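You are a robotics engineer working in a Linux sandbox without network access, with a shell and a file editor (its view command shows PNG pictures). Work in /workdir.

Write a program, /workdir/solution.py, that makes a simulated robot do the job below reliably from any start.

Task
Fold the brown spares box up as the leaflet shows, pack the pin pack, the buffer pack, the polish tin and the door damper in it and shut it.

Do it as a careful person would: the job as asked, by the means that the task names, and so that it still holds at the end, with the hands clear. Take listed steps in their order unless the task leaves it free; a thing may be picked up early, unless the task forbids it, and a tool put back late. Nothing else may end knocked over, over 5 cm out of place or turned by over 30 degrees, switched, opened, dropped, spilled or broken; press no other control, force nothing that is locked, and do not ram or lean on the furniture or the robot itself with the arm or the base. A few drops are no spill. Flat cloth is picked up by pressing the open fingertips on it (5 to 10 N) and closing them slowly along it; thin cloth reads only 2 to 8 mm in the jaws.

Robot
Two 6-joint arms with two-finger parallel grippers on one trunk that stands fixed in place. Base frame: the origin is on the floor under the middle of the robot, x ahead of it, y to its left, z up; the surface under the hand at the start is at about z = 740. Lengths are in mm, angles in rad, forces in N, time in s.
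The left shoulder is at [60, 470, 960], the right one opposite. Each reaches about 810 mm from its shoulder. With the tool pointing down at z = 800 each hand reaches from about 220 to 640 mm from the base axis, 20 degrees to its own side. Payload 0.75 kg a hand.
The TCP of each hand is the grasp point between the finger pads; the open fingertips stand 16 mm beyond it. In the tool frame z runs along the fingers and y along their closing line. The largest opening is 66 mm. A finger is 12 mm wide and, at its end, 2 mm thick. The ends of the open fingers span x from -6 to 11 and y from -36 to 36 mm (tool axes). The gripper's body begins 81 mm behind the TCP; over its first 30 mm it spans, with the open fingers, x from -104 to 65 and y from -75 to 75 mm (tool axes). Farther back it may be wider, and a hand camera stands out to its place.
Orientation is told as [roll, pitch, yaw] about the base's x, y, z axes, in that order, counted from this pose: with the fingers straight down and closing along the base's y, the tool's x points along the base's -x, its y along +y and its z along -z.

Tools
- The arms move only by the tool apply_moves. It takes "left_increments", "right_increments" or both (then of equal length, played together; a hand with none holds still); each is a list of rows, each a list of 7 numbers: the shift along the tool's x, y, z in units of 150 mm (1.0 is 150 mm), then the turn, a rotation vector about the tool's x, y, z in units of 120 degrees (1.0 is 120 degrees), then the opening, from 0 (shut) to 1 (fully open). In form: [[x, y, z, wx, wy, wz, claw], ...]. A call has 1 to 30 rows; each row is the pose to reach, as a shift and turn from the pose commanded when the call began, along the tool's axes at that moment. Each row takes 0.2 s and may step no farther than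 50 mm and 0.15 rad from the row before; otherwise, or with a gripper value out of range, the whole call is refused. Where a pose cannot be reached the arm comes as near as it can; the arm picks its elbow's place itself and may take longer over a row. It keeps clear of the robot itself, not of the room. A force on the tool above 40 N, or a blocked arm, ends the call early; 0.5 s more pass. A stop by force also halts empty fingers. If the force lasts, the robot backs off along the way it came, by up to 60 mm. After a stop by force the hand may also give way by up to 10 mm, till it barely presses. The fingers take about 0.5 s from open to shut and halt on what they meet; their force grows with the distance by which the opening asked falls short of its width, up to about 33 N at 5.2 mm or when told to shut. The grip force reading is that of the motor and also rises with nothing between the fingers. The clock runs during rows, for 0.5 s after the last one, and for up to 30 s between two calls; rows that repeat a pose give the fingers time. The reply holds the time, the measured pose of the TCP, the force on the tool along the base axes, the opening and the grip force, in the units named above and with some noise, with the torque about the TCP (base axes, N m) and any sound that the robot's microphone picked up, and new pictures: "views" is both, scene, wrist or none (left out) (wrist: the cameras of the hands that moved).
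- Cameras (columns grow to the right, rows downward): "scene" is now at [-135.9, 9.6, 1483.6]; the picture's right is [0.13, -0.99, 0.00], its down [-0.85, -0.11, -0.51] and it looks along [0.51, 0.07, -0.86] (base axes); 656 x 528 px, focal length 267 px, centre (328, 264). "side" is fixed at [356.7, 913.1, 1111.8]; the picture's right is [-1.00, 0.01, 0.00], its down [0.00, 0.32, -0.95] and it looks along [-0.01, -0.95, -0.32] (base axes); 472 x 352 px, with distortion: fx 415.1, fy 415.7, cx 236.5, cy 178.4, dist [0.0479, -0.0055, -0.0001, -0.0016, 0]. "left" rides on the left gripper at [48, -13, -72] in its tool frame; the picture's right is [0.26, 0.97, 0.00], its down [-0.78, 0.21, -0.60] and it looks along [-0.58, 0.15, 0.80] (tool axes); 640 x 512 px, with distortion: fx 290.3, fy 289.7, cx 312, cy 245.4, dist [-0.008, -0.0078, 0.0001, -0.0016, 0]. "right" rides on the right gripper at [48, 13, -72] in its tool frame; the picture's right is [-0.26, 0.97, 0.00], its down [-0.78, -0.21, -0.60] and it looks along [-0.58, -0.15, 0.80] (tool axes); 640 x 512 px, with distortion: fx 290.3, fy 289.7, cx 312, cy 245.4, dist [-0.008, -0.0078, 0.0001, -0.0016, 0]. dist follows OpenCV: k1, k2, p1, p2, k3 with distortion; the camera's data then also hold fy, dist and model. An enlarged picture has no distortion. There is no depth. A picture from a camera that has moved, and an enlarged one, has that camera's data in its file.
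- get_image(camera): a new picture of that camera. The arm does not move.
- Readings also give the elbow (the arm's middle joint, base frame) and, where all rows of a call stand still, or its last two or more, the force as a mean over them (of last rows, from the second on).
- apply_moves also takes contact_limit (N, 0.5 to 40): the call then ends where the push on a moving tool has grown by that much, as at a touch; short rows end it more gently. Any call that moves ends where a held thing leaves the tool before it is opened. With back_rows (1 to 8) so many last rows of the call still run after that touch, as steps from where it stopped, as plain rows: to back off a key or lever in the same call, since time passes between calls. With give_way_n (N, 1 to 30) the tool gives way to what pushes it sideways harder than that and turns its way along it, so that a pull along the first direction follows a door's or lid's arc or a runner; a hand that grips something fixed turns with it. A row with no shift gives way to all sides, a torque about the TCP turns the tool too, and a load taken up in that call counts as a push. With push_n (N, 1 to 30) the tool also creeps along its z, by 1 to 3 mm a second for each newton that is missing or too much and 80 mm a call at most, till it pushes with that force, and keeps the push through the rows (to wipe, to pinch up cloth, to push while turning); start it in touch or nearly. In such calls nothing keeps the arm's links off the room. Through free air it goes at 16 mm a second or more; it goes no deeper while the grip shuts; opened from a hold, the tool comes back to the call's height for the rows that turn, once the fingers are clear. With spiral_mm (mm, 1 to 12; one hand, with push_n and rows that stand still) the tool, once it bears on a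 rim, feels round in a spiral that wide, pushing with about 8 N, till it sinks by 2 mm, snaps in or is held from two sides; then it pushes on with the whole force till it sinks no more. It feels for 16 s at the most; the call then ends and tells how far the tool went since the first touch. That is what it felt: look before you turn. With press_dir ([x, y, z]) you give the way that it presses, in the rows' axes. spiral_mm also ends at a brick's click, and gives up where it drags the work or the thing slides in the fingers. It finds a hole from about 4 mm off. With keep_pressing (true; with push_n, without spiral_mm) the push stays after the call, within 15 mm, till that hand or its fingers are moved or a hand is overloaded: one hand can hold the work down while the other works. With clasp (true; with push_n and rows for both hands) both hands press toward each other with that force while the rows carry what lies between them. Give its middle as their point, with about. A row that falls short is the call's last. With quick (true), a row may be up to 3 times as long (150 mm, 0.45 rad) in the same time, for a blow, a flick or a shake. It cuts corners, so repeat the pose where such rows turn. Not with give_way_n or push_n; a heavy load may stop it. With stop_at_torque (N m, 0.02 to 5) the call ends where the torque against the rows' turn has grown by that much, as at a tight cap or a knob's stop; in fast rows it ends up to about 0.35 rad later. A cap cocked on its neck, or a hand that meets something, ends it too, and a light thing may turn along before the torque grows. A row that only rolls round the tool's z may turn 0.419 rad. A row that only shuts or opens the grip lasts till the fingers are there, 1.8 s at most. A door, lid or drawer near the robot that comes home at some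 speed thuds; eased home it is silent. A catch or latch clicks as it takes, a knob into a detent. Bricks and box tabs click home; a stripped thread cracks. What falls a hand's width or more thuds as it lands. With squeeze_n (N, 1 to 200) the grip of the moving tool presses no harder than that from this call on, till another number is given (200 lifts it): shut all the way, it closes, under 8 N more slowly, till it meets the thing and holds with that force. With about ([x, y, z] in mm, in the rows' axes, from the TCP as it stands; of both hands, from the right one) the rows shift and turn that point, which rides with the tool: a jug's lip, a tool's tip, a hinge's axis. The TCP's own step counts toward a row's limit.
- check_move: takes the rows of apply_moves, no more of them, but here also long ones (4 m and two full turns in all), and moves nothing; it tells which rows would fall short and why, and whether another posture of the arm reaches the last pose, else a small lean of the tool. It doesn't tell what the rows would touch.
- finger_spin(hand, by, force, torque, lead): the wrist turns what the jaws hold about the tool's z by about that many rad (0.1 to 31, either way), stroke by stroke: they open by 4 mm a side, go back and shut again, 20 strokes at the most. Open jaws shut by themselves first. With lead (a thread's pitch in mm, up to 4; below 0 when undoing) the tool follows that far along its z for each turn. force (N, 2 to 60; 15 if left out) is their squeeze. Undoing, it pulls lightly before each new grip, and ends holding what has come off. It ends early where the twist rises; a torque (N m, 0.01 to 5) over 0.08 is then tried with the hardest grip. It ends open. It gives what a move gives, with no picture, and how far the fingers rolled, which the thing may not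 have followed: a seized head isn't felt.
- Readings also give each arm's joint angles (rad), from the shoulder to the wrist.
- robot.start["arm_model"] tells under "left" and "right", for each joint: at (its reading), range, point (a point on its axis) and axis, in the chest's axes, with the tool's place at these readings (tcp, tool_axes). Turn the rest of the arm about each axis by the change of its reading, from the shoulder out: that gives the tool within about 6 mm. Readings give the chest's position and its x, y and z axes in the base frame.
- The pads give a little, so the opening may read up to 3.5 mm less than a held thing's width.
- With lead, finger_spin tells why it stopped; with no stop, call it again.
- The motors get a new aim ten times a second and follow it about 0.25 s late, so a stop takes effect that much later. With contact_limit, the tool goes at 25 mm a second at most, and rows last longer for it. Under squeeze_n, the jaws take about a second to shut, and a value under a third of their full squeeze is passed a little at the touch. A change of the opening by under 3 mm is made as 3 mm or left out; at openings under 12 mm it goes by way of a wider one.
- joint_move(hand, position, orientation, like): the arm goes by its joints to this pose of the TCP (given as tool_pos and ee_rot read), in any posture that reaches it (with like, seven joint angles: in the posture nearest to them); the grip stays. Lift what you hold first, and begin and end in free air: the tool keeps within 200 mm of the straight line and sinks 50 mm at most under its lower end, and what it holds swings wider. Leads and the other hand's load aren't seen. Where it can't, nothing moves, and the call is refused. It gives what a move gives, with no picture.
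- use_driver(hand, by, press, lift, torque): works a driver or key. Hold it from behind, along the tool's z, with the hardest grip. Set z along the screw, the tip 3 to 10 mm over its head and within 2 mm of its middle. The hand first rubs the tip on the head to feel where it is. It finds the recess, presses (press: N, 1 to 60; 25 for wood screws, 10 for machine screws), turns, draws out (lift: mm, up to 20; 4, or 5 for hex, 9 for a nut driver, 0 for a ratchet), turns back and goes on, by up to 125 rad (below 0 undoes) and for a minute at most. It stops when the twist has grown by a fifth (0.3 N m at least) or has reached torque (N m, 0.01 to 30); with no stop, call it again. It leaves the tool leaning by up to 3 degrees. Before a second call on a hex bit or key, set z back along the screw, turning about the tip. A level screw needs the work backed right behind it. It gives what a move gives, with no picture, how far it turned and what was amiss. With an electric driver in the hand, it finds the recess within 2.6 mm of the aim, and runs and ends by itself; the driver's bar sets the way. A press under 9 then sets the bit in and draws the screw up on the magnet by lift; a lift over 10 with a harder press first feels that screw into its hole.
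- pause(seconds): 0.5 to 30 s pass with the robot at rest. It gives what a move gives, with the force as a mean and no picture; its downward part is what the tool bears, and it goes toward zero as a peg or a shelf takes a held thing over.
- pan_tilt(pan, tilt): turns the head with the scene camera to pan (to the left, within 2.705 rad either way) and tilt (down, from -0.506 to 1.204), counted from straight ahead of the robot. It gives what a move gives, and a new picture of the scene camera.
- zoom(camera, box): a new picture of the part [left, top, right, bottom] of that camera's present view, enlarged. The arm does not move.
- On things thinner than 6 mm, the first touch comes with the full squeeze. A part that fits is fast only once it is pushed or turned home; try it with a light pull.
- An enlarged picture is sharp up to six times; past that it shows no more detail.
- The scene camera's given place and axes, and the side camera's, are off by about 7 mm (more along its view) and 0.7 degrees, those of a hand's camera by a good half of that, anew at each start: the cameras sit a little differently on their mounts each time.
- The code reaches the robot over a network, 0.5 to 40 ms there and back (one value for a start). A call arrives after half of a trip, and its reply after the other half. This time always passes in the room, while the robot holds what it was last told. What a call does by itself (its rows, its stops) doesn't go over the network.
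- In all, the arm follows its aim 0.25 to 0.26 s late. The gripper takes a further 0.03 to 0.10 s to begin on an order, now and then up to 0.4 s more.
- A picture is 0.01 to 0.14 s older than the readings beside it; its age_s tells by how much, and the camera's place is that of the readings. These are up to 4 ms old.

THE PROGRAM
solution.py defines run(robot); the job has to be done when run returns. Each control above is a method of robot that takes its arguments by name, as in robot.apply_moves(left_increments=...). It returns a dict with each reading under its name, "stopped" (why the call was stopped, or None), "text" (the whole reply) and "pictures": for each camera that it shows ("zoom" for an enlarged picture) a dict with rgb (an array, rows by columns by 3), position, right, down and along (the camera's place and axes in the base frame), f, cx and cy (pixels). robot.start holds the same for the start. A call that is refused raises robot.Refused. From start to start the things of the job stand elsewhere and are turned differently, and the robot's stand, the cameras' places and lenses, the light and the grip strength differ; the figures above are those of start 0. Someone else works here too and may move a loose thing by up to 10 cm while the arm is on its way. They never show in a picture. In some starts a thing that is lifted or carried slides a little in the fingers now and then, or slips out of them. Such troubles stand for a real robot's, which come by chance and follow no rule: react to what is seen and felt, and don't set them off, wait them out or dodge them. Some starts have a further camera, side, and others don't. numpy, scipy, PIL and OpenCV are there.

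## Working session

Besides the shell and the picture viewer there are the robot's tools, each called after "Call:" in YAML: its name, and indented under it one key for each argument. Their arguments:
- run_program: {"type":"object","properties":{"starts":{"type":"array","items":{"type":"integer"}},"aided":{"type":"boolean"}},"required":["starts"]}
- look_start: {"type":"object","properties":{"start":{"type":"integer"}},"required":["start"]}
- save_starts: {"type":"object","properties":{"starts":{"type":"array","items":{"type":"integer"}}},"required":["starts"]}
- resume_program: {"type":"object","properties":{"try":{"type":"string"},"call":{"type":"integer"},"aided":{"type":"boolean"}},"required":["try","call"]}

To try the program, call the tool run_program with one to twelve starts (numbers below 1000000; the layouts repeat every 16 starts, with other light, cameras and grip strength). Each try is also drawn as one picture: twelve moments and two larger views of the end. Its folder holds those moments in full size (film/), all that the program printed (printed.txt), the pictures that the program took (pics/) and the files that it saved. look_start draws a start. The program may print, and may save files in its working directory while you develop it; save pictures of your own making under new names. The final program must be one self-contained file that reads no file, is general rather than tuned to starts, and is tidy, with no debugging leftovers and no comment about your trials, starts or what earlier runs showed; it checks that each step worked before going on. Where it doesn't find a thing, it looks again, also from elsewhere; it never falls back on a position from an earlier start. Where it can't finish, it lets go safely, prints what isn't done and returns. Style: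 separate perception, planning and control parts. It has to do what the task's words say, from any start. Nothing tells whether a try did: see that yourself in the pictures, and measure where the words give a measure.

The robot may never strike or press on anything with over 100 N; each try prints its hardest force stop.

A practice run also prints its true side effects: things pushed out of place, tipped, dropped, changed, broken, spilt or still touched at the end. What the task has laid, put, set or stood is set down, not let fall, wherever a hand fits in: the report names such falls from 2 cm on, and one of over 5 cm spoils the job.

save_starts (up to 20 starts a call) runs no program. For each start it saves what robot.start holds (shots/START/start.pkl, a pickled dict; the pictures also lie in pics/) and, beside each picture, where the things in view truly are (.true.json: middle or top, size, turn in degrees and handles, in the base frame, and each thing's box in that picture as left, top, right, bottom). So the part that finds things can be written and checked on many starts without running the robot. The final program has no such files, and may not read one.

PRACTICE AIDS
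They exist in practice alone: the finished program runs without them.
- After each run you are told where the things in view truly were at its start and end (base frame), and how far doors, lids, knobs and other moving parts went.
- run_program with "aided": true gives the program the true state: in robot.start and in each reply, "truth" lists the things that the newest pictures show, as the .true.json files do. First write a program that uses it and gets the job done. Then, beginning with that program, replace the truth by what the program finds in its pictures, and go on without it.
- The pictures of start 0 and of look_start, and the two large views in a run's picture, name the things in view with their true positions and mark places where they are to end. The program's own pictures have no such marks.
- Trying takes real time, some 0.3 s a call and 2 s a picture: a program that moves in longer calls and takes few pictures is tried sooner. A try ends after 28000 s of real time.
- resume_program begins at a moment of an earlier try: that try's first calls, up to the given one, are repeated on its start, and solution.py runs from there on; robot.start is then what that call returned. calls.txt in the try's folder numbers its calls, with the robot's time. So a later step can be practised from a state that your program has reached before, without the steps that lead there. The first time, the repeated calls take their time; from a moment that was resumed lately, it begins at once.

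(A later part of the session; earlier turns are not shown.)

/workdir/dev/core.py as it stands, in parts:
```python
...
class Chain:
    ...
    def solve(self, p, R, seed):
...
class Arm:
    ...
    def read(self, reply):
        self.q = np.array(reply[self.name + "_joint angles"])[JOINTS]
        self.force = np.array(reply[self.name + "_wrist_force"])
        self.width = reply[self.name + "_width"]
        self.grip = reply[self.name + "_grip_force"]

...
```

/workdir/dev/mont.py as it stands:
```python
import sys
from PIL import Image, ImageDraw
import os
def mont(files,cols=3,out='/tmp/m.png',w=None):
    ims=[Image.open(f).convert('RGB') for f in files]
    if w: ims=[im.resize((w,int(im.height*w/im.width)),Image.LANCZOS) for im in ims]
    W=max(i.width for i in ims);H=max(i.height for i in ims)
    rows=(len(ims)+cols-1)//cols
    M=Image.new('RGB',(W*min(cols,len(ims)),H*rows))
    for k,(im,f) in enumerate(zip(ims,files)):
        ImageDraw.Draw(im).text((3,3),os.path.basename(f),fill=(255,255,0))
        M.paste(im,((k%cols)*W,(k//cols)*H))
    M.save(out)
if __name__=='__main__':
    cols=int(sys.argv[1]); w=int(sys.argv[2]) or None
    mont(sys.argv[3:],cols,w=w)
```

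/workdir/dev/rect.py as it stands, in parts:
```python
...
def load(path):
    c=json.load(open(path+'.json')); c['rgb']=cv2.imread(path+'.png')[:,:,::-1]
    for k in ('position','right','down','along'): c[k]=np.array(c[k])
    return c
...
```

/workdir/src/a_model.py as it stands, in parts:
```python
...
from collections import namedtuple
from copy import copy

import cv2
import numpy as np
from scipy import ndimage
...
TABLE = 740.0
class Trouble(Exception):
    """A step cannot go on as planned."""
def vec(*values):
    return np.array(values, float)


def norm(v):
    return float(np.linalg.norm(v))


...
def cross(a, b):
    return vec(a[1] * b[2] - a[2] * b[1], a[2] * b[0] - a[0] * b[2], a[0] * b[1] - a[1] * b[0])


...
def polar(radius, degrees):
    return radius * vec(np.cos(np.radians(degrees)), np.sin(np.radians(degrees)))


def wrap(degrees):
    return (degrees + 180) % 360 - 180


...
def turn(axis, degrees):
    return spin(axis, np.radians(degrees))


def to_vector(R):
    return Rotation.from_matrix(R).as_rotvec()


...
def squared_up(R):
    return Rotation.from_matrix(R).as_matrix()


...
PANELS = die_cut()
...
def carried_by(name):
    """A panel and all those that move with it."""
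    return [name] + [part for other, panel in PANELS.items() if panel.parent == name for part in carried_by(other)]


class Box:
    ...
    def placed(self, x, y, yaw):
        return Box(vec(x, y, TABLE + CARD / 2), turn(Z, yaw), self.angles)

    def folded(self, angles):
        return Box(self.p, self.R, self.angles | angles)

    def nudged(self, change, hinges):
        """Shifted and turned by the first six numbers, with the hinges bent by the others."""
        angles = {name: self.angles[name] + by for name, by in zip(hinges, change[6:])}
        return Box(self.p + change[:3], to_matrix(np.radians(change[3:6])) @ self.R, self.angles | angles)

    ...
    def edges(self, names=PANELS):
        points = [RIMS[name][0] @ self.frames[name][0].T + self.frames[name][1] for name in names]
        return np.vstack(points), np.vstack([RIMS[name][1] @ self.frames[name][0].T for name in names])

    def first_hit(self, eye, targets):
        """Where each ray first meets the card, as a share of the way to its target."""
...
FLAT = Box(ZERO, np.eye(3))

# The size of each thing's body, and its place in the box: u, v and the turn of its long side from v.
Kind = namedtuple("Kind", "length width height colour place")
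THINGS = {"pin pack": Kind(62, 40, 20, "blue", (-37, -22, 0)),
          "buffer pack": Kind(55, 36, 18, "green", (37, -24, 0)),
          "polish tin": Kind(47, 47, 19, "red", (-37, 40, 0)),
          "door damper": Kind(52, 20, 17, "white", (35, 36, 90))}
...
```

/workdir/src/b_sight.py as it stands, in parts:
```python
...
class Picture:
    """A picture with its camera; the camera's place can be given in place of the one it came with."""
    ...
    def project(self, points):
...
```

View /tmp/m.png

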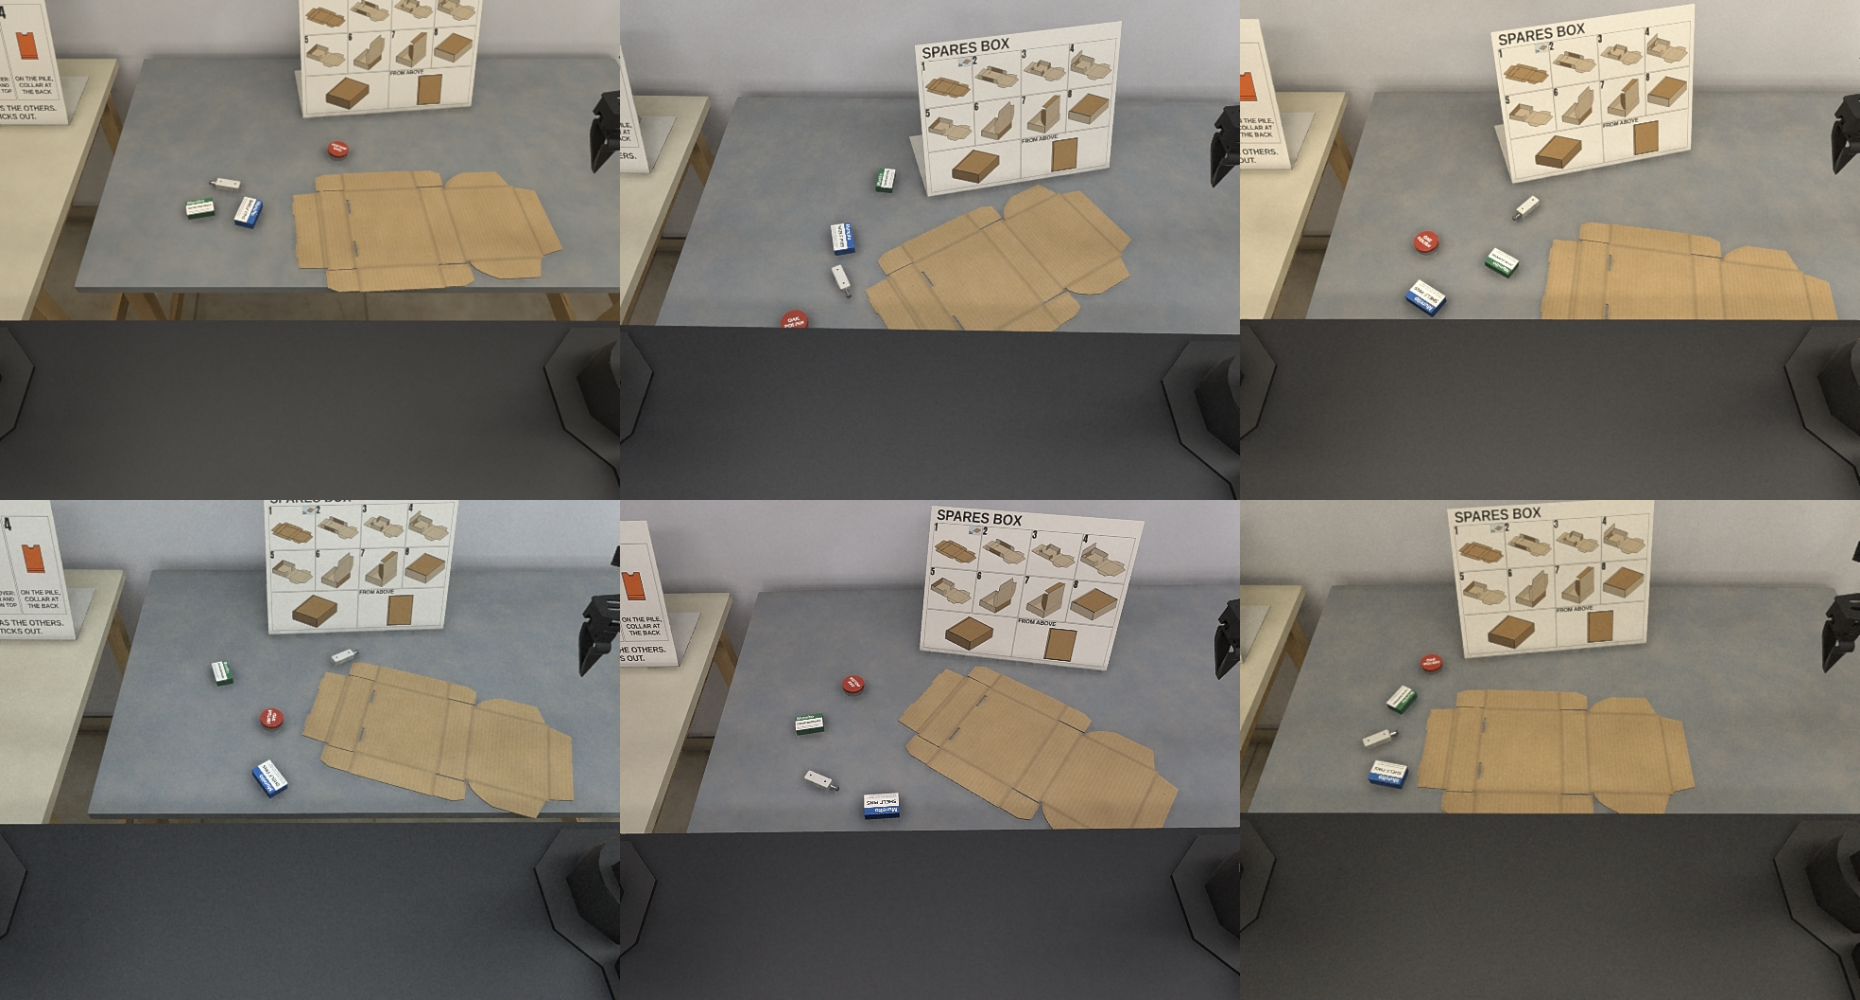

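```bash
cd /workdir; python3 - <<'E'
import pickle,cv2,numpy as np,sys
sys.path.insert(0,'dev')
exec(open('/workdir/src/a_model.py').read()+open('/workdir/src/b_sight.py').read())
rows=[]
for n in THINGS:
    T=[]
    for s in (8,12,14,3,1,11):
        d=pickle.load(open(f'runs/045_start{s}/data.pkl','rb')); l,r,place,p,yaw=pickle.load(open(f'runs/045_start{s}/cal.pkl','rb'))
        P=Picture(d['items'],place); u,v=P.project(vec(*d['truth'][n]['centre']))
        T.append(cv2.warpAffine(d['items']['rgb'],np.float32([[1.5,0,120-1.5*u],[0,1.5,120-1.5*v]]),(240,240),flags=cv2.INTER_CUBIC))
    rows.append(np.hstack(T))
cv2.imwrite('/tmp/m.png',np.vstack(rows)[...,::-1])
E
ls shots; ls shots/0 shots/0/pics
```

```text
0
1
10
11
12
13
14
15
2
3
4
5
6
7
8
9
shots/0:
pics
start.pkl

shots/0/pics:
000_left.json
000_left.png
000_left.true.json
000_right.json
000_right.png
000_right.true.json
000_scene.json
000_scene.png
000_scene.true.json
000_side.json
000_side.png
000_side.true.json
```

View /tmp/m.png

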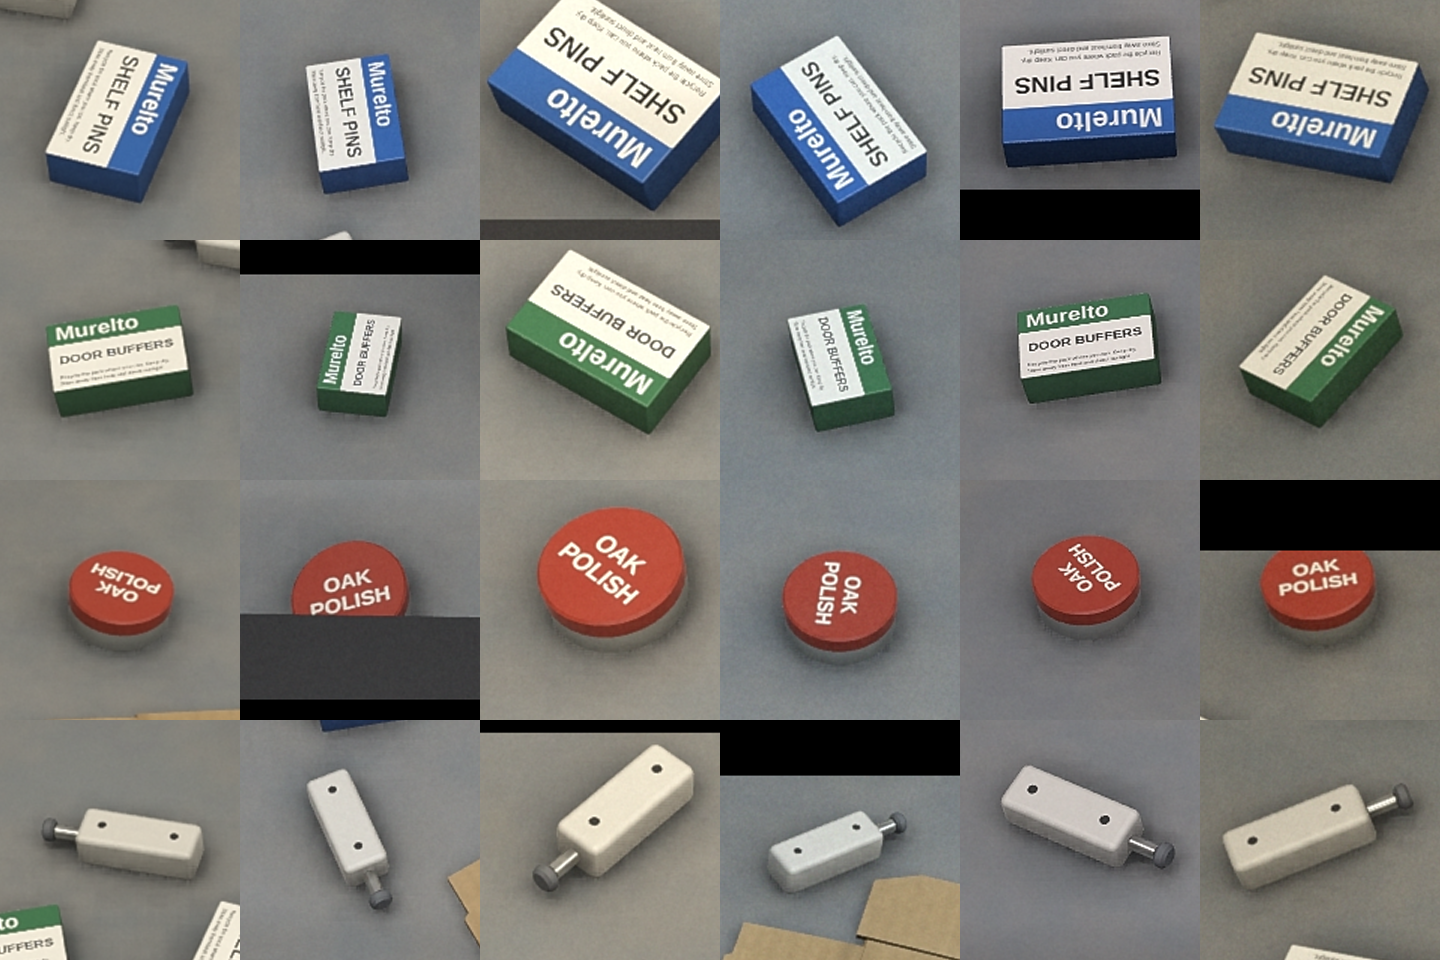

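```bash
cd /workdir; f=""; for r in 027 031 033 038 040 044; do f="$f $(ls runs/${r}_start11/pics/*zoom*.png | tail -1)"; done; echo $f; python3 dev/mont.py 3 620 $f; ls runs/031_start11/pics | tail -5; cat $(ls runs/031_start11/pics/*zoom*.json | tail -1) | head -c 600
```

```text
runs/027_start11/pics/172_zoom.png runs/031_start11/pics/267_zoom.png runs/033_start11/pics/350_zoom.png runs/038_start11/pics/508_zoom.png runs/040_start11/pics/638_zoom.png runs/044_start11/pics/721_zoom.png
260_zoom.png
264_zoom.json
264_zoom.png
267_zoom.json
267_zoom.png
{"position": [-136.2, -4.1, 1482.7], "right": [-0.0565, -0.9984, 0.0], "down": [-0.8629, 0.0488, -0.5029], "along": [0.5021, -0.0284, -0.8643], "f": 1781.8, "cx": 266.4, "cy": 451.7, "age_s": 0.048}
```

View /tmp/m.png

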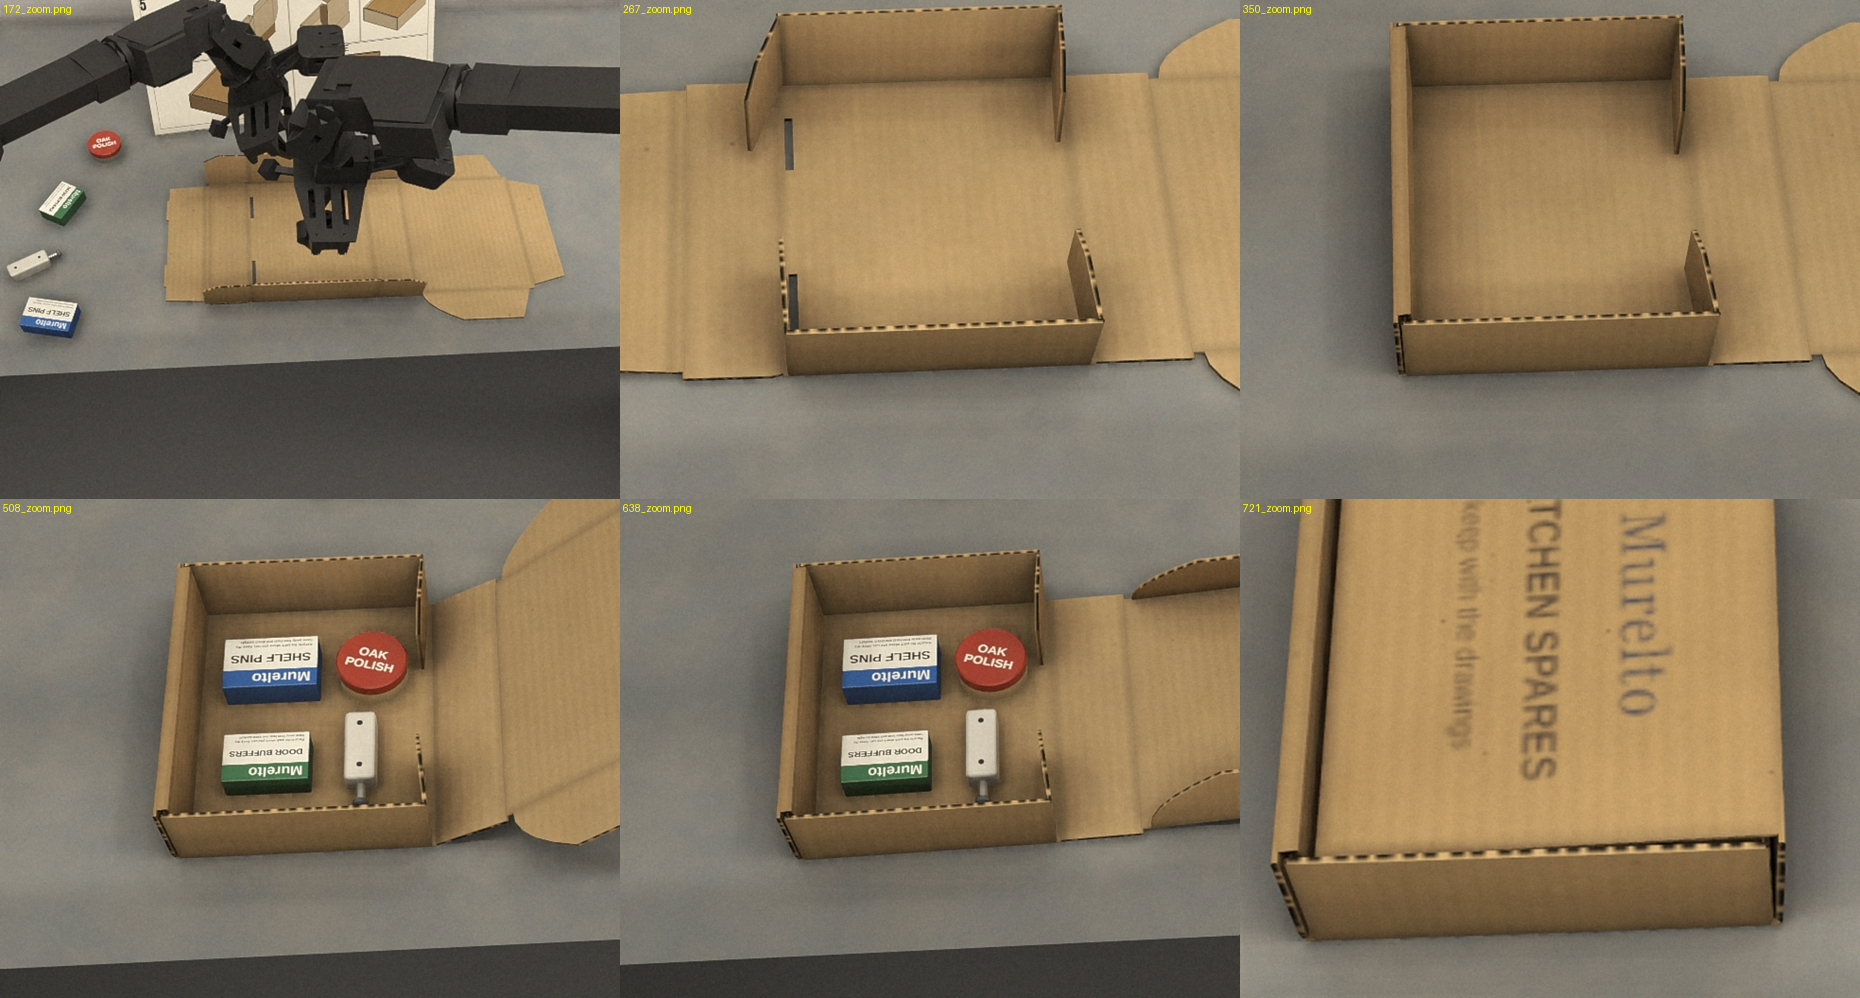

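```bash
cd /workdir; grep -rhi "out of reach\|short\|STOPPED\|Refused" runs/*/printed.txt runs/*/calls.txt | cut -c1-330 | sed 's/[0-9.]\+/N/g' | sort | uniq -c | sort -rn | head -12
python3 - <<'E'
import json,glob
for s in range(16):
    T={}
    for f in glob.glob(f'shots/{s}/pics/*.true.json'):
        d=json.load(open(f)); d=d if isinstance(d,list) else d.get('things',d)
        for t in d: T[t['name']]=t
    print(s,[(n[:5],*map(int,T[n]['centre'][:2]),int(T[n]['yaw'])) if n in T else n for n in ('brown spares box','pin pack','buffer pack','polish tin','door damper')])
print([n for n in T if 'brown' not in n])
E
```

```text
      8 STOPPED stopped in row N (right hand): the force on the tool passed its limit at N N (the readings are from after the stop); the commanded pose is now the measured one
      6 >> ['right hand out of reach, approached as far as the arm can: row N (row N: joint N at its end (N is at the shoulder); short by N mm and N rad)']
      2 dict_keys(['stopped', 'text', 'time', 'left_tool_pos', 'left_ee_rot', 'left_wrist_force', 'left_moment', 'left_width', 'left_grip_force', 'left_joint angles', 'left_elbow', 'right_tool_pos', 'right_ee_rot', 'right_wrist_force', 'right_moment', 'right_width', 'right_grip_force', 'right_joint angles', 'right_elbow', 'chest positio
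      2 ['stopped', 'text', 'time', 'left_tool_pos', 'left_ee_rot', 'left_wrist_force', 'left_mean force', 'left_moment', 'left_width', 'left_grip_force', 'left_joint angles', 'left_elbow', 'right_tool_pos', 'right_ee_rot', 'right_wrist_force', 'right_mean force', 'right_moment', 'right_width', 'right_grip_force', 'right_joint angles', 
      2 Refused: it found no way there; nothing moved
      1 stopped in row N (right hand): the force on the tool passed its limit at N N (the readings are from after the stop); the commanded pose is now the measured one
      1 left hand would fall short: row N (row N: joint N at its end (N is at the shoulder); short by N mm and N rad; no clear posture reaches the last pose from here)
      1 [N N N] N right hand would fall short: row N, N, N, N (row N: the arm would meet the robot's body; short by N mm and N rad; no clear posture reaches the last pose from here; it does with the tool turned by [N, N, N] rad about the base axes)
      1 [N N N] -N right hand would fall short: row N (row N: the arm would meet the robot's body; short by N mm and N rad; no clear posture reaches the last pose from here; it does with the tool turned by [N, N, N] rad about the base axes)
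      1 [-N -N -N] N right hand would fall short: row N, N, N, N (row N: the arm would meet the robot's body; short by N mm and N rad; no clear posture reaches the last pose from here; it does with the tool turned by [N, N, N] rad about the base axes)
      1 [-N -N -N] -N right hand would fall short: row N (row N: the arm would meet the robot's body; short by N mm and N rad; no clear posture reaches the last pose from here; it does with the tool turned by [N, N, N] rad about the base axes)
0 [('brown', 424, -42, -151), ('pin p', 620, 323, -163), ('buffe', 471, 300, -161), ('polis', 359, 349, -180), ('door ', 298, 216, -108)]
1 [('brown', 428, -180, 144), ('pin p', 264, 53, 93), ('buffe', 455, 206, -80), ('polis', 558, 123, 39), ('door ', 317, 166, -116)]
2 [('brown', 350, -142, 154), ('pin p', 330, 299, -95), ('buffe', 385, 211, 172), ('polis', 567, 201, -142), ('door ', 501, 111, -82)]
3 [('brown', 438, -248, 162), ('pin p', 305, 23, 34), ('buffe', 573, 131, -164), ('polis', 444, 21, 174), ('door ', 626, -145, -61)]
4 [('brown', 395, -44, 160), ('pin p', 475, 360, 58), ('buffe', 547, 159, 21), ('polis', 581, 347, -162), ('door ', 348, 187, -25)]
5 [('brown', 416, -169, -162), ('pin p', 567, 215, -64), ('buffe', 430, 109, -111), ('polis', 561, 129, -4), ('door ', 598, 33, -105)]
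6 [('brown', 442, -177, -175), ('pin p', 330, 127, -34), ('buffe', 370, 229, -3), ('polis', 556, 228, -139), ('door ', 444, 97, -21)]
7 [('brown', 332, -94, 155), ('pin p', 526, 213, -97), ('buffe', 553, 88, 89), ('polis', 321, 257, 172), ('door ', 534, 323, -114)]
8 [('brown', 430, -203, -177), ('pin p', 457, 81, 163), ('buffe', 469, 182, -78), ('polis', 637, -112, 63), ('door ', 536, 138, 78)]
9 [('brown', 332, -210, 175), ('pin p', 388, 84, 62), ('buffe', 498, 112, -82), ('polis', 290, 58, 53), ('door ', 589, 139, -64)]
10 [('brown', 448, -102, 157), ('pin p', 287, 77, 81), ('buffe', 431, 196, 69), ('polis', 577, 321, 71), ('door ', 509, 244, -96)]
11 [('brown', 359, 10, 178), ('pin p', 294, 256, 78), ('buffe', 474, 258, 151), ('polis', 575, 207, -77), ('door ', 378, 284, -62)]
12 [('brown', 315, -128, -149), ('pin p', 407, 131, -168), ('buffe', 566, 53, -7), ('polis', 222, 198, -74), ('door ', 309, 122, -154)]
13 [('brown', 437, -202, -163), ('pin p', 584, 97, -29), ('buffe', 325, 53, -166), ('polis', 408, 277, 101), ('door ', 499, 204, -148)]
14 [('brown', 274, -219, 171), ('pin p', 258, 187, 56), ('buffe', 333, 53, 57), ('polis', 379, 201, -129), ('door ', 465, 9, 137)]
15 [('brown', 400, -226, -175), ('pin p', 499, 120, -170), ('buffe', 404, 95, 66), ('polis', 538, 20, 140), ('door ', 277, 32, -40)]
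['pin pack', 'buffer pack', 'polish tin', 'door damper']
```

```bash
cd /workdir; python3 - <<'E'
import re
a=open('src/a_model.py').read()
a=a[:a.index('# The size of each thing')]+'''# Each thing's size, its length with what sticks out at either end, how far its colour runs down its sides,
# and its place in the box: u, v and the turn of its long side from v.
Kind = namedtuple("Kind", "length width height span colour band place")
KINDS = {"polish tin": Kind(47, 47, 19, 47, "red", 7, (-37, 41, 0)),
         "pin pack": Kind(62, 40, 20, 62, "blue", 20, (-37, -22, 0)),
         "buffer pack": Kind(55, 36, 18, 55, "green", 18, (37, -24, 0)),
         "door damper": Kind(52, 20, 17, 86, "white", 0, (33, 36, 90))}


class Thing(namedtuple("Thing", "kind p yaw")):
    """One of the things to be packed, with the point under its middle and the heading of its long side."""

    @property
    def round(self):
        return self.kind.length == self.kind.width

    def shape(self, length, width):
        if self.round:
            corners = [polar(0.5, angle) for angle in range(0, 360, 20)]
        else:
            corners = [(0.5, 0.5), (-0.5, 0.5), (-0.5, -0.5), (0.5, -0.5)]
        return self.p + np.multiply(corners, (length, width)) @ turn(Z, self.yaw)[:, :2].T

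    def footprint(self, beside=0.0):
        return self.shape(self.kind.span, self.kind.width + 2 * beside)
'''
a=a.replace("from copy import copy\n","from copy import copy\nfrom functools import cached_property\nfrom itertools import product\n")
open('src/a_model.py','w').write(a)
E
cat > src/b_sight.py <<'E'


# ---------------------------------------------------------------- perception

class Picture:
    """A picture with its camera; the camera's place can be given in place of the one it came with."""

    def __init__(self, data, place=None):
        self.rgb = cv2.GaussianBlur(data["rgb"].astype(np.float32), (0, 0), 0.7)
        self.p, self.R = place or (vec(*data["position"]),
                                   squared_up(np.array([data["right"], data["down"], data["along"]]).T))
        self.f = vec(data["f"], data.get("fy", data["f"]))
        self.centre = vec(data["cx"], data["cy"])
        self.dist = data.get("dist", (0, 0, 0, 0))

    @cached_property
    def robot(self):
        """The pixels that show the black robot."""
        high, low = self.rgb.max(2), self.rgb.min(2)
        dark = (high < 0.45 * np.percentile(self.rgb[..., 0], 90)) & (high - low < 0.16 * (high + low + 30))
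        return cv2.dilate(cv2.morphologyEx(np.uint8(dark), cv2.MORPH_OPEN, np.ones((9, 9))), np.ones((9, 9))) > 0

    @cached_property
    def colours(self):
        return np.where(self.robot[..., None], np.nan, self.rgb)

    @cached_property
    def brown(self):
        """How much each pixel has of the card's colour."""
        return excess(self.colours[..., 0], self.colours[..., 2])

    @cached_property
    def slope(self):
        """The relative change of brightness to the right and downward."""
        return np.dstack(np.gradient(np.log(self.colours[..., 0] + 30))[::-1])

    def project(self, points):
        c = (np.asarray(points) - self.p) @ self.R
        x, y = (c[..., i] / np.maximum(c[..., 2], 1) for i in (0, 1))
        k1, k2, p1, p2 = self.dist[:4]
        r2 = np.minimum(x * x + y * y, 3)
        k = 1 + k1 * r2 + k2 * r2 * r2
        return np.stack([x * k + 2 * p1 * x * y + p2 * (r2 + 2 * x * x),
                         y * k + p1 * (r2 + 2 * y * y) + 2 * p2 * x * y], -1) * self.f + self.centre

    def cast(self, points, height):
        """Where the points appear to lie on the level plane at that height."""
        rays = points - self.p
        return self.p + rays * (height - self.p[2]) / rays[:, 2:]

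    @staticmethod
    def sample(layer, pixels):
        pixels = np.float32(np.clip(pixels - 0.5, -9, 9999))
        return cv2.remap(layer, pixels[..., 0], pixels[..., 1], cv2.INTER_LINEAR,
                         borderMode=cv2.BORDER_CONSTANT, borderValue=[np.nan] * 3)

    def normals(self, points, directions):
        """The pixels of points on an edge, and the edge's normal in the picture."""
        pixels = self.project(points)
        along = self.project(points + directions * 0.1) - pixels
        return pixels, along[:, ::-1] * (1, -1) / (np.linalg.norm(along, axis=1, keepdims=True) + 1e-9)


def excess(one, other):
    return (one - other) / (one + other + 30)


class Grid:
    """Square cells on a level plane, as seen from above."""

    def __init__(self, centre, half_x, half_y, size):
        self.size = size
        xs, ys = (np.arange(-(half // size), half // size + 1) * size for half in (half_x, half_y))
        self.points = centre + np.stack(np.broadcast_arrays(xs[:, None], ys[None, :], 0), -1)
        self.x, self.y = self.points[..., 0], self.points[..., 1]

    def view(self, picture, layer):
        return picture.sample(layer, picture.project(self.points))

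    def index(self, points):
        steps = np.round((np.asarray(points) - self.points[0, 0]) / self.size).astype(int)
        return tuple(np.clip(steps[..., i], 0, self.x.shape[i] - 1) for i in (0, 1))

    def cover(self, shapes):
        cells = np.zeros(self.x.shape, np.uint8)
        for shape in shapes:
            corners = (shape - self.points[0, 0])[:, 1::-1] / self.size
            cv2.fillConvexPoly(cells, cv2.convexHull(np.int32(np.round(corners * 16))), 1, shift=4)
        return cells > 0

    def distance(self, cells):
        """From each cell to the nearest of these."""
        return ndimage.distance_transform_edt(~cells) * self.size if cells.any() else np.full(cells.shape, np.inf)

    def match(self, evidence, patterns):
        """The score, point and key of the pattern that fits best."""
        results = []
        for key, pattern in patterns.items():
            padded = np.pad(np.float32(evidence), len(pattern) // 2)
            _, score, _, (j, i) = cv2.minMaxLoc(cv2.matchTemplate(padded, np.float32(pattern), cv2.TM_CCORR))
            results.append((score, self.points[i, j], key))
        return max(results, key=lambda result: result[0])


PLAN = Grid(vec(430, -80, TABLE), 430, 700, 4)
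ON_TABLE = (20, 20, 1e-3, 1e-3, 1e-3, 6)
IN_SPACE = (30, 30, 30, 6, 6, 6)


def outline(picture, box):
    """The edge points that stand against the background, and their outward steps of one pixel."""
    points, directions = box.edges()
    rays = points - picture.p
    steps = np.cross(directions, rays)
    steps *= (rays @ picture.R[:, 2] / picture.f[0] / (np.linalg.norm(steps, axis=1) + 1e-9))[:, None]
    free = [np.isinf(box.first_hit(picture.p, points + steps * k)) for k in (0.2, -0.2)]
    index = np.flatnonzero((free[0] != free[1]) & (rays @ picture.R[:, 2] > 30))
    return index, directions[index], (steps * np.where(free[0], 1, -1)[:, None])[index]


def find_outline(picture, box, reach):
    """Seeks the card's outline across the expected one: which points, their normals, and where along them."""
    index, directions, steps = outline(picture, box)
    points = box.edges()[0][index]
    pixels, normals = picture.normals(points, directions)
    normals *= np.sign(np.sum(normals * (picture.project(points + steps) - pixels), 1))[:, None]
    offsets = np.arange(-reach - 2, reach + 2.01, 0.5)
    profiles = picture.sample(picture.brown, pixels[:, None] + normals[:, None] * offsets[:, None])
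    falls, offsets = np.nan_to_num(profiles[:, :-4] - profiles[:, 4:]), offsets[2:-2]
    best = np.argmax(falls[:, 1:-1] * (1 - 0.3 * np.abs(offsets[1:-1]) / reach), 1) + 1
    before, peak, after = (falls[np.arange(len(best)), best + k] for k in (-1, 0, 1))
    offset = offsets[best] + 0.25 * np.clip((before - after) / np.minimum(before - 2 * peak + after, -1e-6), -2, 2)
    seen = np.isfinite(picture.sample(picture.brown, pixels[:, None]))[:, 0]
    for k in (3, max(reach, 5)):
        seen &= np.isinf(box.first_hit(picture.p, points + steps * k))
    found = seen & (peak > 0.05) & (before > 0) & (after > 0)
    return index[found], normals[found], (np.sum(pixels * normals, 1) + offset)[found], seen.sum()


def align(picture, box, freedom, reaches, hinges=()):
    """Moves and bends the model onto the card's outline; also tells how many points fit, and what share."""
    sigma = vec(*freedom, *[10] * len(hinges))
    for reach in reaches:
        index, normals, goals, seen = find_outline(picture, box, reach)

        def across(change):
            return np.sum(picture.project(box.nudged(change, hinges).edges()[0][index]) * normals, 1)

        now = across(np.zeros(len(sigma)))
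        J = np.array([across(probe * 0.01) - now for probe in np.eye(len(sigma))]).T * 100
        change = np.zeros(len(sigma))
        for power in (1, 2, 2, 2):
            weights = (1 + ((goals - now - J @ change) * 4 / reach) ** 2) ** -power
            change = np.linalg.solve(J.T @ (J * weights[:, None]) + np.diag(reach ** 2 / sigma ** 2),
                                     J.T @ (weights * (goals - now)))
        fitting = np.sum(np.abs(goals - now - J @ change) < 2)
        box = box.nudged(change, hinges)
    return box, fitting, fitting / max(seen, 1)


def edge_score(picture, box, names):
    """How well the visible edges of these panels meet edges in the picture."""
    points, directions = box.edges(names)
    pixels, normals = picture.normals(points, directions)
    slopes = np.abs(np.sum(picture.sample(picture.slope, pixels[:, None])[:, 0] * normals, 1))
    return np.nansum((np.minimum(slopes, 0.09) - 0.025)[box.first_hit(picture.p, points) > 0.997])


def read_hinge(picture, box, name, most):
    """The model with one hinge at the angle that the picture shows."""
    models = [box.folded({name: angle}) for angle in np.arange(0, most + 1, 1.5)]
    return max(models, key=lambda model: edge_score(picture, model, carried_by(name)))


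def search_box(picture, box, yaws):
    """The place at which the model's shape best covers what is brown."""
    around = Grid(vec(*box.p[:2], TABLE), 400, 400, PLAN.size)
    patterns = {}
    for yaw in yaws:
        model = box.placed(*box.p[:2], yaw)
        cover = around.cover([picture.cast(model.corners(name), TABLE) for name in PANELS])
        patterns[yaw] = 2.0 * cover - (around.distance(cover) < 25)
    _, p, yaw = PLAN.match(np.nan_to_num(np.clip((PLAN.view(picture, picture.brown) - 0.15) * 12, -1, 1)), patterns)
    return box.placed(*p[:2], yaw)


def camera_place(picture, box, reaches):
    """Where the camera must be for the flat blank to lie as given, or None."""
    seen, fitting, share = align(picture, box, IN_SPACE, reaches)
    if fitting < 70 or share < 0.7:
        return None
    back = box.R @ seen.R.T
    return box.p + back @ (picture.p - seen.p), back @ picture.R


def calibrate(views, blank):
    """The errors of both arms and the blank's true pose, from views of it by the hands' cameras."""
    def unpack(x):
        return {"left": x[3:15], "right": x[15:]}, blank.placed(*(vec(*blank.p[:2], blank.yaw) + x[:3]))

    def misfit(x):
        (errors, box), terms = unpack(x), [x / spread]
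        for (arm, q, picture), p, R in measured:
            (p1, R1), p2, R2 = arm.camera(picture, q, errors[arm.name]), box.p + box.R @ p, box.R @ R
            terms += [(p1 - p2 + (R1 - R2) @ (100 * Z)) / 0.8, to_vector(R1 @ R2.T) / 0.003]
        return np.concatenate(terms)

    spread = vec(12, 12, 1, *([0.04] * 6 + [4] * 3 + [0.007] * 3) * 2)
    x = np.zeros(len(spread))
    for reaches in ((45, 32, 22, 14, 9, 6, 4, 3), (16, 10, 6, 4, 3, 3)):
        (errors, box), measured = unpack(x), []
        for arm, q, picture in views:
            corrected = copy(picture)
            corrected.p, corrected.R = arm.camera(picture, q, errors[arm.name])
            place = camera_place(corrected, box, reaches)
            if place:
                measured.append(((arm, q, picture), box.R.T @ (place[0] - box.p), box.R.T @ place[1]))
        fit = least_squares(misfit, x, x_scale=spread, loss="soft_l1", f_scale=2)
        x = fit.x
    counts = [sum(view[0].name == name for view, _, _ in measured) for name in ("left", "right")]
    if min(counts) < 4 or np.median(np.abs(fit.fun[len(x):])) > 1.5:
        raise Trouble("the hands' cameras do not agree on where the blank lies")
    return unpack(x)


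class Room:
    """The table top: its near edge, and how far it is from each place to the rim and to what stands on it."""

    def __init__(self, picture, blank):
        rgb = PLAN.view(picture, picture.colours)
        off_card = PLAN.distance(PLAN.cover([blank.corners(name) for name in PANELS]))
        ratio = np.nan_to_num(rgb / np.nanmedian(rgb[(off_card > 12) & (off_card < 60)], 0))
        light = ratio.mean(2)
        grey = (light > 0.68) & (light < 1.24) & (np.ptp(ratio, axis=2) < 0.17 * light)
        parts = ndimage.label(ndimage.binary_opening(grey, np.ones((5, 5))))[0]
        table = np.isin(parts, parts[(off_card < 20) & (parts > 0)])
        self.edge = np.median([PLAN.x[column, 0].min() for column in table.T if column.sum() > 40])
        table |= (off_card < 10) & (PLAN.x >= self.edge)
        table = ndimage.binary_fill_holes(ndimage.grey_closing(np.uint8(table), size=(25, 25)))
        self.to_rim = PLAN.distance(~table)
        standing = PLAN.cover([PLAN.points[table]]) & ~table & (PLAN.x > self.edge + 100)
        self.standing = ndimage.binary_opening(standing, np.ones((9, 9)))
        self.to_standing = PLAN.distance(self.standing)
        self.searched = np.logical_or.accumulate(table[::-1])[::-1]

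    def depth(self, y):
        """How far out the table is clear."""
        return np.min(PLAN.x[:, 0], where=self.standing[:, PLAN.index((0, y, 0))[1]], initial=PLAN.x.max())


def thing_evidence(picture, grid, colour, taken):
    """For each cell, from -1 to 1: how much it looks like a part of a thing of that colour."""
    red, green, blue = cv2.split(grid.view(picture, picture.colours))
    known = np.isfinite(green) & ~grid.cover(taken)
    if not known.any():
        return np.zeros(known.shape)
    ground = cv2.medianBlur(np.uint8(np.where(known, green, np.median(green[known]))), int(50 / grid.size) * 2 + 1)
    masks = {"red": excess(red, green) > 0.25,
             "green": (excess(green, red) > 0.12) & (excess(green, blue) > 0.05),
             "blue": (excess(blue, red) > 0.22) & (excess(blue, green) > 0.1),
             "white": (green > 1.24 * ground) & (excess(red, blue) < 0.15)}
    return np.select([~known, masks[colour], masks["white"]], [0, 1, 0.3], -1)


def thing_pattern(picture, thing, size):
    """What a thing's top and the ground about it should add to the score, as this camera sees them."""
    kind = thing.kind
    base, top = thing.shape(kind.length - size, kind.width - size), thing.p + Z * kind.height
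    grid = Grid(top, 66, 66, size)
    face, body = (grid.cover([picture.cast(np.vstack([base + Z * kind.height, base + Z * low]), top[2])])
                  for low in (kind.height - kind.band, 0))
    around = (grid.distance(body) <= 6) & ~body
    return face / face.sum() - 0.5 * around / around.sum()


def find_things(picture, room, names=KINDS):
    """Those of the things that the picture shows."""
    found, bodies = {}, []
    for name, kind in KINDS.items():
        top = TABLE + kind.height
        thing, taken = Thing(kind, vec(*picture.p[:2], TABLE), 0), [picture.cast(body, top) for body in bodies]
        grid, yaws = Grid(vec(430, -80, top), 330, 640, 3), range(0, 180, 15)
        for _ in range(2):
            evidence = thing_evidence(picture, grid, kind.colour, taken)
            evidence = np.where(room.searched[PLAN.index(grid.points)], evidence, np.minimum(evidence, 0))
            patterns = {yaw: thing_pattern(picture, thing._replace(yaw=yaw), grid.size)
                        for yaw in ([0] if thing.round else yaws)}
            score, p, yaw = grid.match(evidence, patterns)
            thing = Thing(kind, vec(*p[:2], TABLE), yaw)
            grid, yaws = Grid(p, 75, 75, 1), range(yaw - 22, yaw + 23, 2)
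        if score > (0.9 if kind.colour == "white" else 0.62):
            found[name] = thing
            base = thing.shape(kind.length + 6, kind.width + 6)
            bodies.append(np.vstack([base, base + Z * kind.height]))
        find_things.scores[name] = round(score, 2)
    return found


find_things.scores = {}
E
cat > /tmp/t.py <<'E'
import sys,time,pickle; sys.path.insert(0,'/workdir/dev')
import core
exec(open('/workdir/src/a_model.py').read()+open('/workdir/src/b_sight.py').read())
np.set_printoptions(precision=1,suppress=True,linewidth=200)
tiles=[]
for s in (8,12,14,3,1,11):
    d=pickle.load(open(f'/workdir/runs/045_start{s}/data.pkl','rb')); l,r,place,p,yaw=pickle.load(open(f'/workdir/runs/045_start{s}/cal.pkl','rb'))
    T=Picture(d['table'],place); box=FLAT.placed(*p[:2],yaw); room=Room(T,box); g=p-d['truth']['brown spares box']['centre']
    b=search_box(T,FLAT.placed(400,-60,180),range(0,360,4)); print(s,'edge',room.edge,'depth',[int(room.depth(y)) for y in range(300,-501,-100)],b.p[:2]-p[:2],wrap(b.yaw-yaw).round())
    for P in (T,Picture(d['items'],place)):
        t0=time.time(); f=find_things(P,room)
        print('   ',[(*(t.p-d['truth'][n]['centre']-g)[:2].round().astype(int).tolist(),0 if t.round else int(wrap(2*(t.yaw-d['truth'][n]['yaw']))/2)) for n,t in f.items()],list(find_things.scores.values()),'%.1fs'%(time.time()-t0))
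    im=np.nan_to_num(PLAN.view(T,T.rgb)); im[room.to_rim==0]*=(1,.6,.6); im[room.standing]*=(.5,.5,1); tiles.append(cv2.resize(np.uint8(im[::-1,::-1]),None,fx=1.7,fy=1.7))
cv2.imwrite('/tmp/m.png',np.vstack([np.hstack(tiles[:3]),np.hstack(tiles[3:])])[...,::-1])
E
python3 /tmp/t.py
```

```text
8 edge 290.0 depth [858, 858, 858, 858, 778, 782, 794, 802, 858] [ 0.4 -1.8] 1.0
    [(1, 0, 2), (-4, -10, -1)] [0.58, 0.67, 0.43, 1.4] 0.2s
    [(-2, -1, 0), (0, -1, 2), (-5, -11, -1)] [1.13, 0.91, 0.61, 1.33] 0.2s
12 edge 230.0 depth [858, 858, 858, 858, 550, 562, 586, 606, 770] [-1.  -2.7] 1.0
    [(4, -1, 1), (9, 2, 0)] [0.43, 0.69, 0.56, 1.34] 0.2s
    [(2, -1, 0), (2, -2, -1), (1, -3, 3), (9, 3, 0)] [0.64, 0.89, 0.71, 1.3] 0.2s
14 edge 318.0 depth [858, 858, 858, 578, 586, 614, 638, 746, 858] [-1.2 -3.5] 1.0
    [(1, -4, 0), (7, -9, 0)] [0.81, 0.53, 0.59, 1.42] 0.2s
    [(2, -3, 0), (4, -2, 0), (2, -1, -1), (6, -8, 0)] [1.23, 0.82, 0.66, 1.35] 0.2s
3 edge 238.0 depth [858, 858, 858, 714, 714, 718, 726, 758, 858] [ 1.1 -0.5] -1.0
    [(0, 0, 0), (1, -1, -2), (3, -1, -1), (-5, 7, -1)] [0.67, 0.81, 0.68, 1.44] 0.2s
    [(-1, -1, 0), (0, -1, -2), (1, -2, -1), (-6, 7, -1)] [1.13, 0.92, 0.93, 1.38] 0.2s
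1 edge 238.0 depth [858, 858, 858, 858, 674, 658, 638, 630, 742] [-1.5 -1.2] 0.0
    [(-4, -1, 0), (0, 0, 1), (1, 6, 0)] [0.8, 0.77, 0.47, 1.27] 0.2s
    [(-2, 0, 0), (-1, 0, 1), (1, 6, 0)] [1.21, 0.92, 0.39, 1.28] 0.2s
11 edge 234.0 depth [858, 858, 622, 630, 642, 654, 758, 858, 858] [-1.1  1.1] 2.0
    [(-2, -1, 0), (3, -1, -3), (4, -1, 3), (-4, 5, 0)] [0.7, 0.7, 0.68, 1.42] 0.2s
    [(-1, -1, 0), (1, -1, -1), (-5, 6, 0)] [0.95, 0.9, 0.61, 1.37] 0.2s
```

View /tmp/m.png

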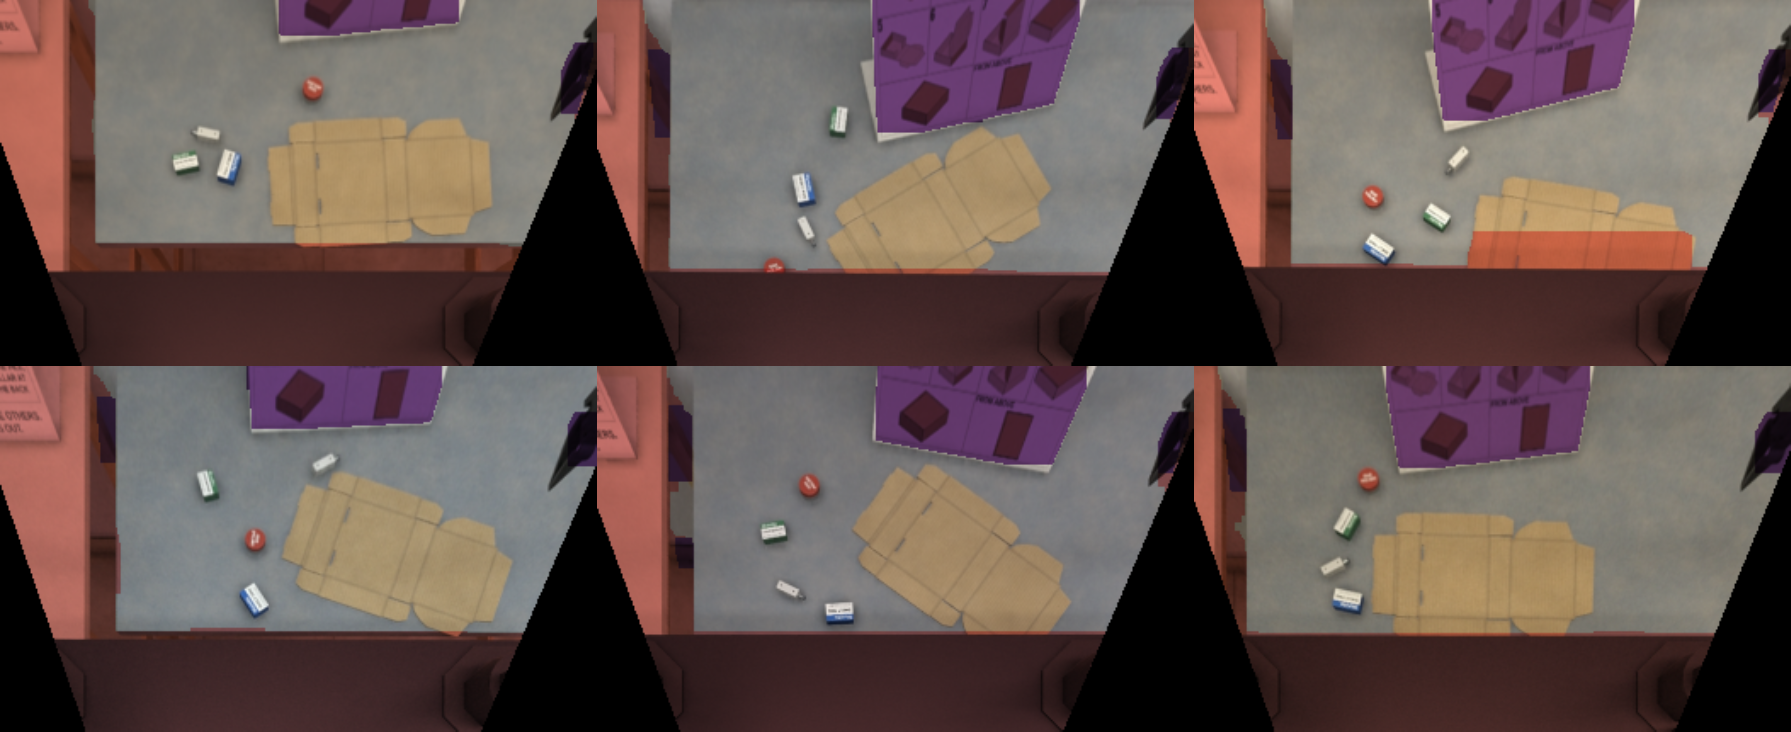

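```bash
cd /workdir; python3 - <<'E'
s=open('src/b_sight.py').read()
i=s.index("        self.edge = np.median("); j=s.index("        self.searched =")
s=s[:i]+'''        self.edge = np.percentile([PLAN.x[column, 0].min() for column in table.T if column.sum() > 40], 20)
        table |= (off_card < 10) & (PLAN.x >= self.edge)
        parts = ndimage.label(PLAN.cover([PLAN.points[table]]) & (light > 1.24) & (off_card > 4))[0]
        large = np.flatnonzero(np.bincount(parts.ravel())[1:] > 400) + 1
        self.standing = PLAN.cover([PLAN.points[parts == part] for part in large])
        table = ndimage.binary_fill_holes(ndimage.grey_closing(np.uint8(table), size=(25, 25))) & ~self.standing
        self.to_rim, self.to_standing = PLAN.distance(~table), PLAN.distance(self.standing)
'''+s[j:]
open('src/b_sight.py','w').write(s)
E
cat > /tmp/t2.py <<'E'
import sys,time,pickle; sys.path.insert(0,'/workdir/dev')
exec(open('/workdir/src/a_model.py').read()+open('/workdir/src/b_sight.py').read())
rows=[]
for key,n in (('items','buffer pack'),('table','buffer pack'),('table','polish tin'),('table','pin pack')):
  T=[]
  for s in (8,12,14,3,1,11):
    d=pickle.load(open(f'/workdir/runs/045_start{s}/data.pkl','rb')); l,r,place,p,yaw=pickle.load(open(f'/workdir/runs/045_start{s}/cal.pkl','rb'))
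    P=Picture(d[key],place); g=Grid(vec(*d['truth'][n]['centre'][:2],758),60,60,1); e=thing_evidence(P,g,KINDS[n].colour,[])
    T+= [np.uint8(np.nan_to_num(g.view(P,P.rgb))),np.uint8(np.dstack([e*127+127]*3))]
  rows.append(np.hstack(T))
cv2.imwrite('/tmp/m.png',np.vstack(rows)[...,::-1])
E
python3 /tmp/t2.py
```

```text
(no output)
```

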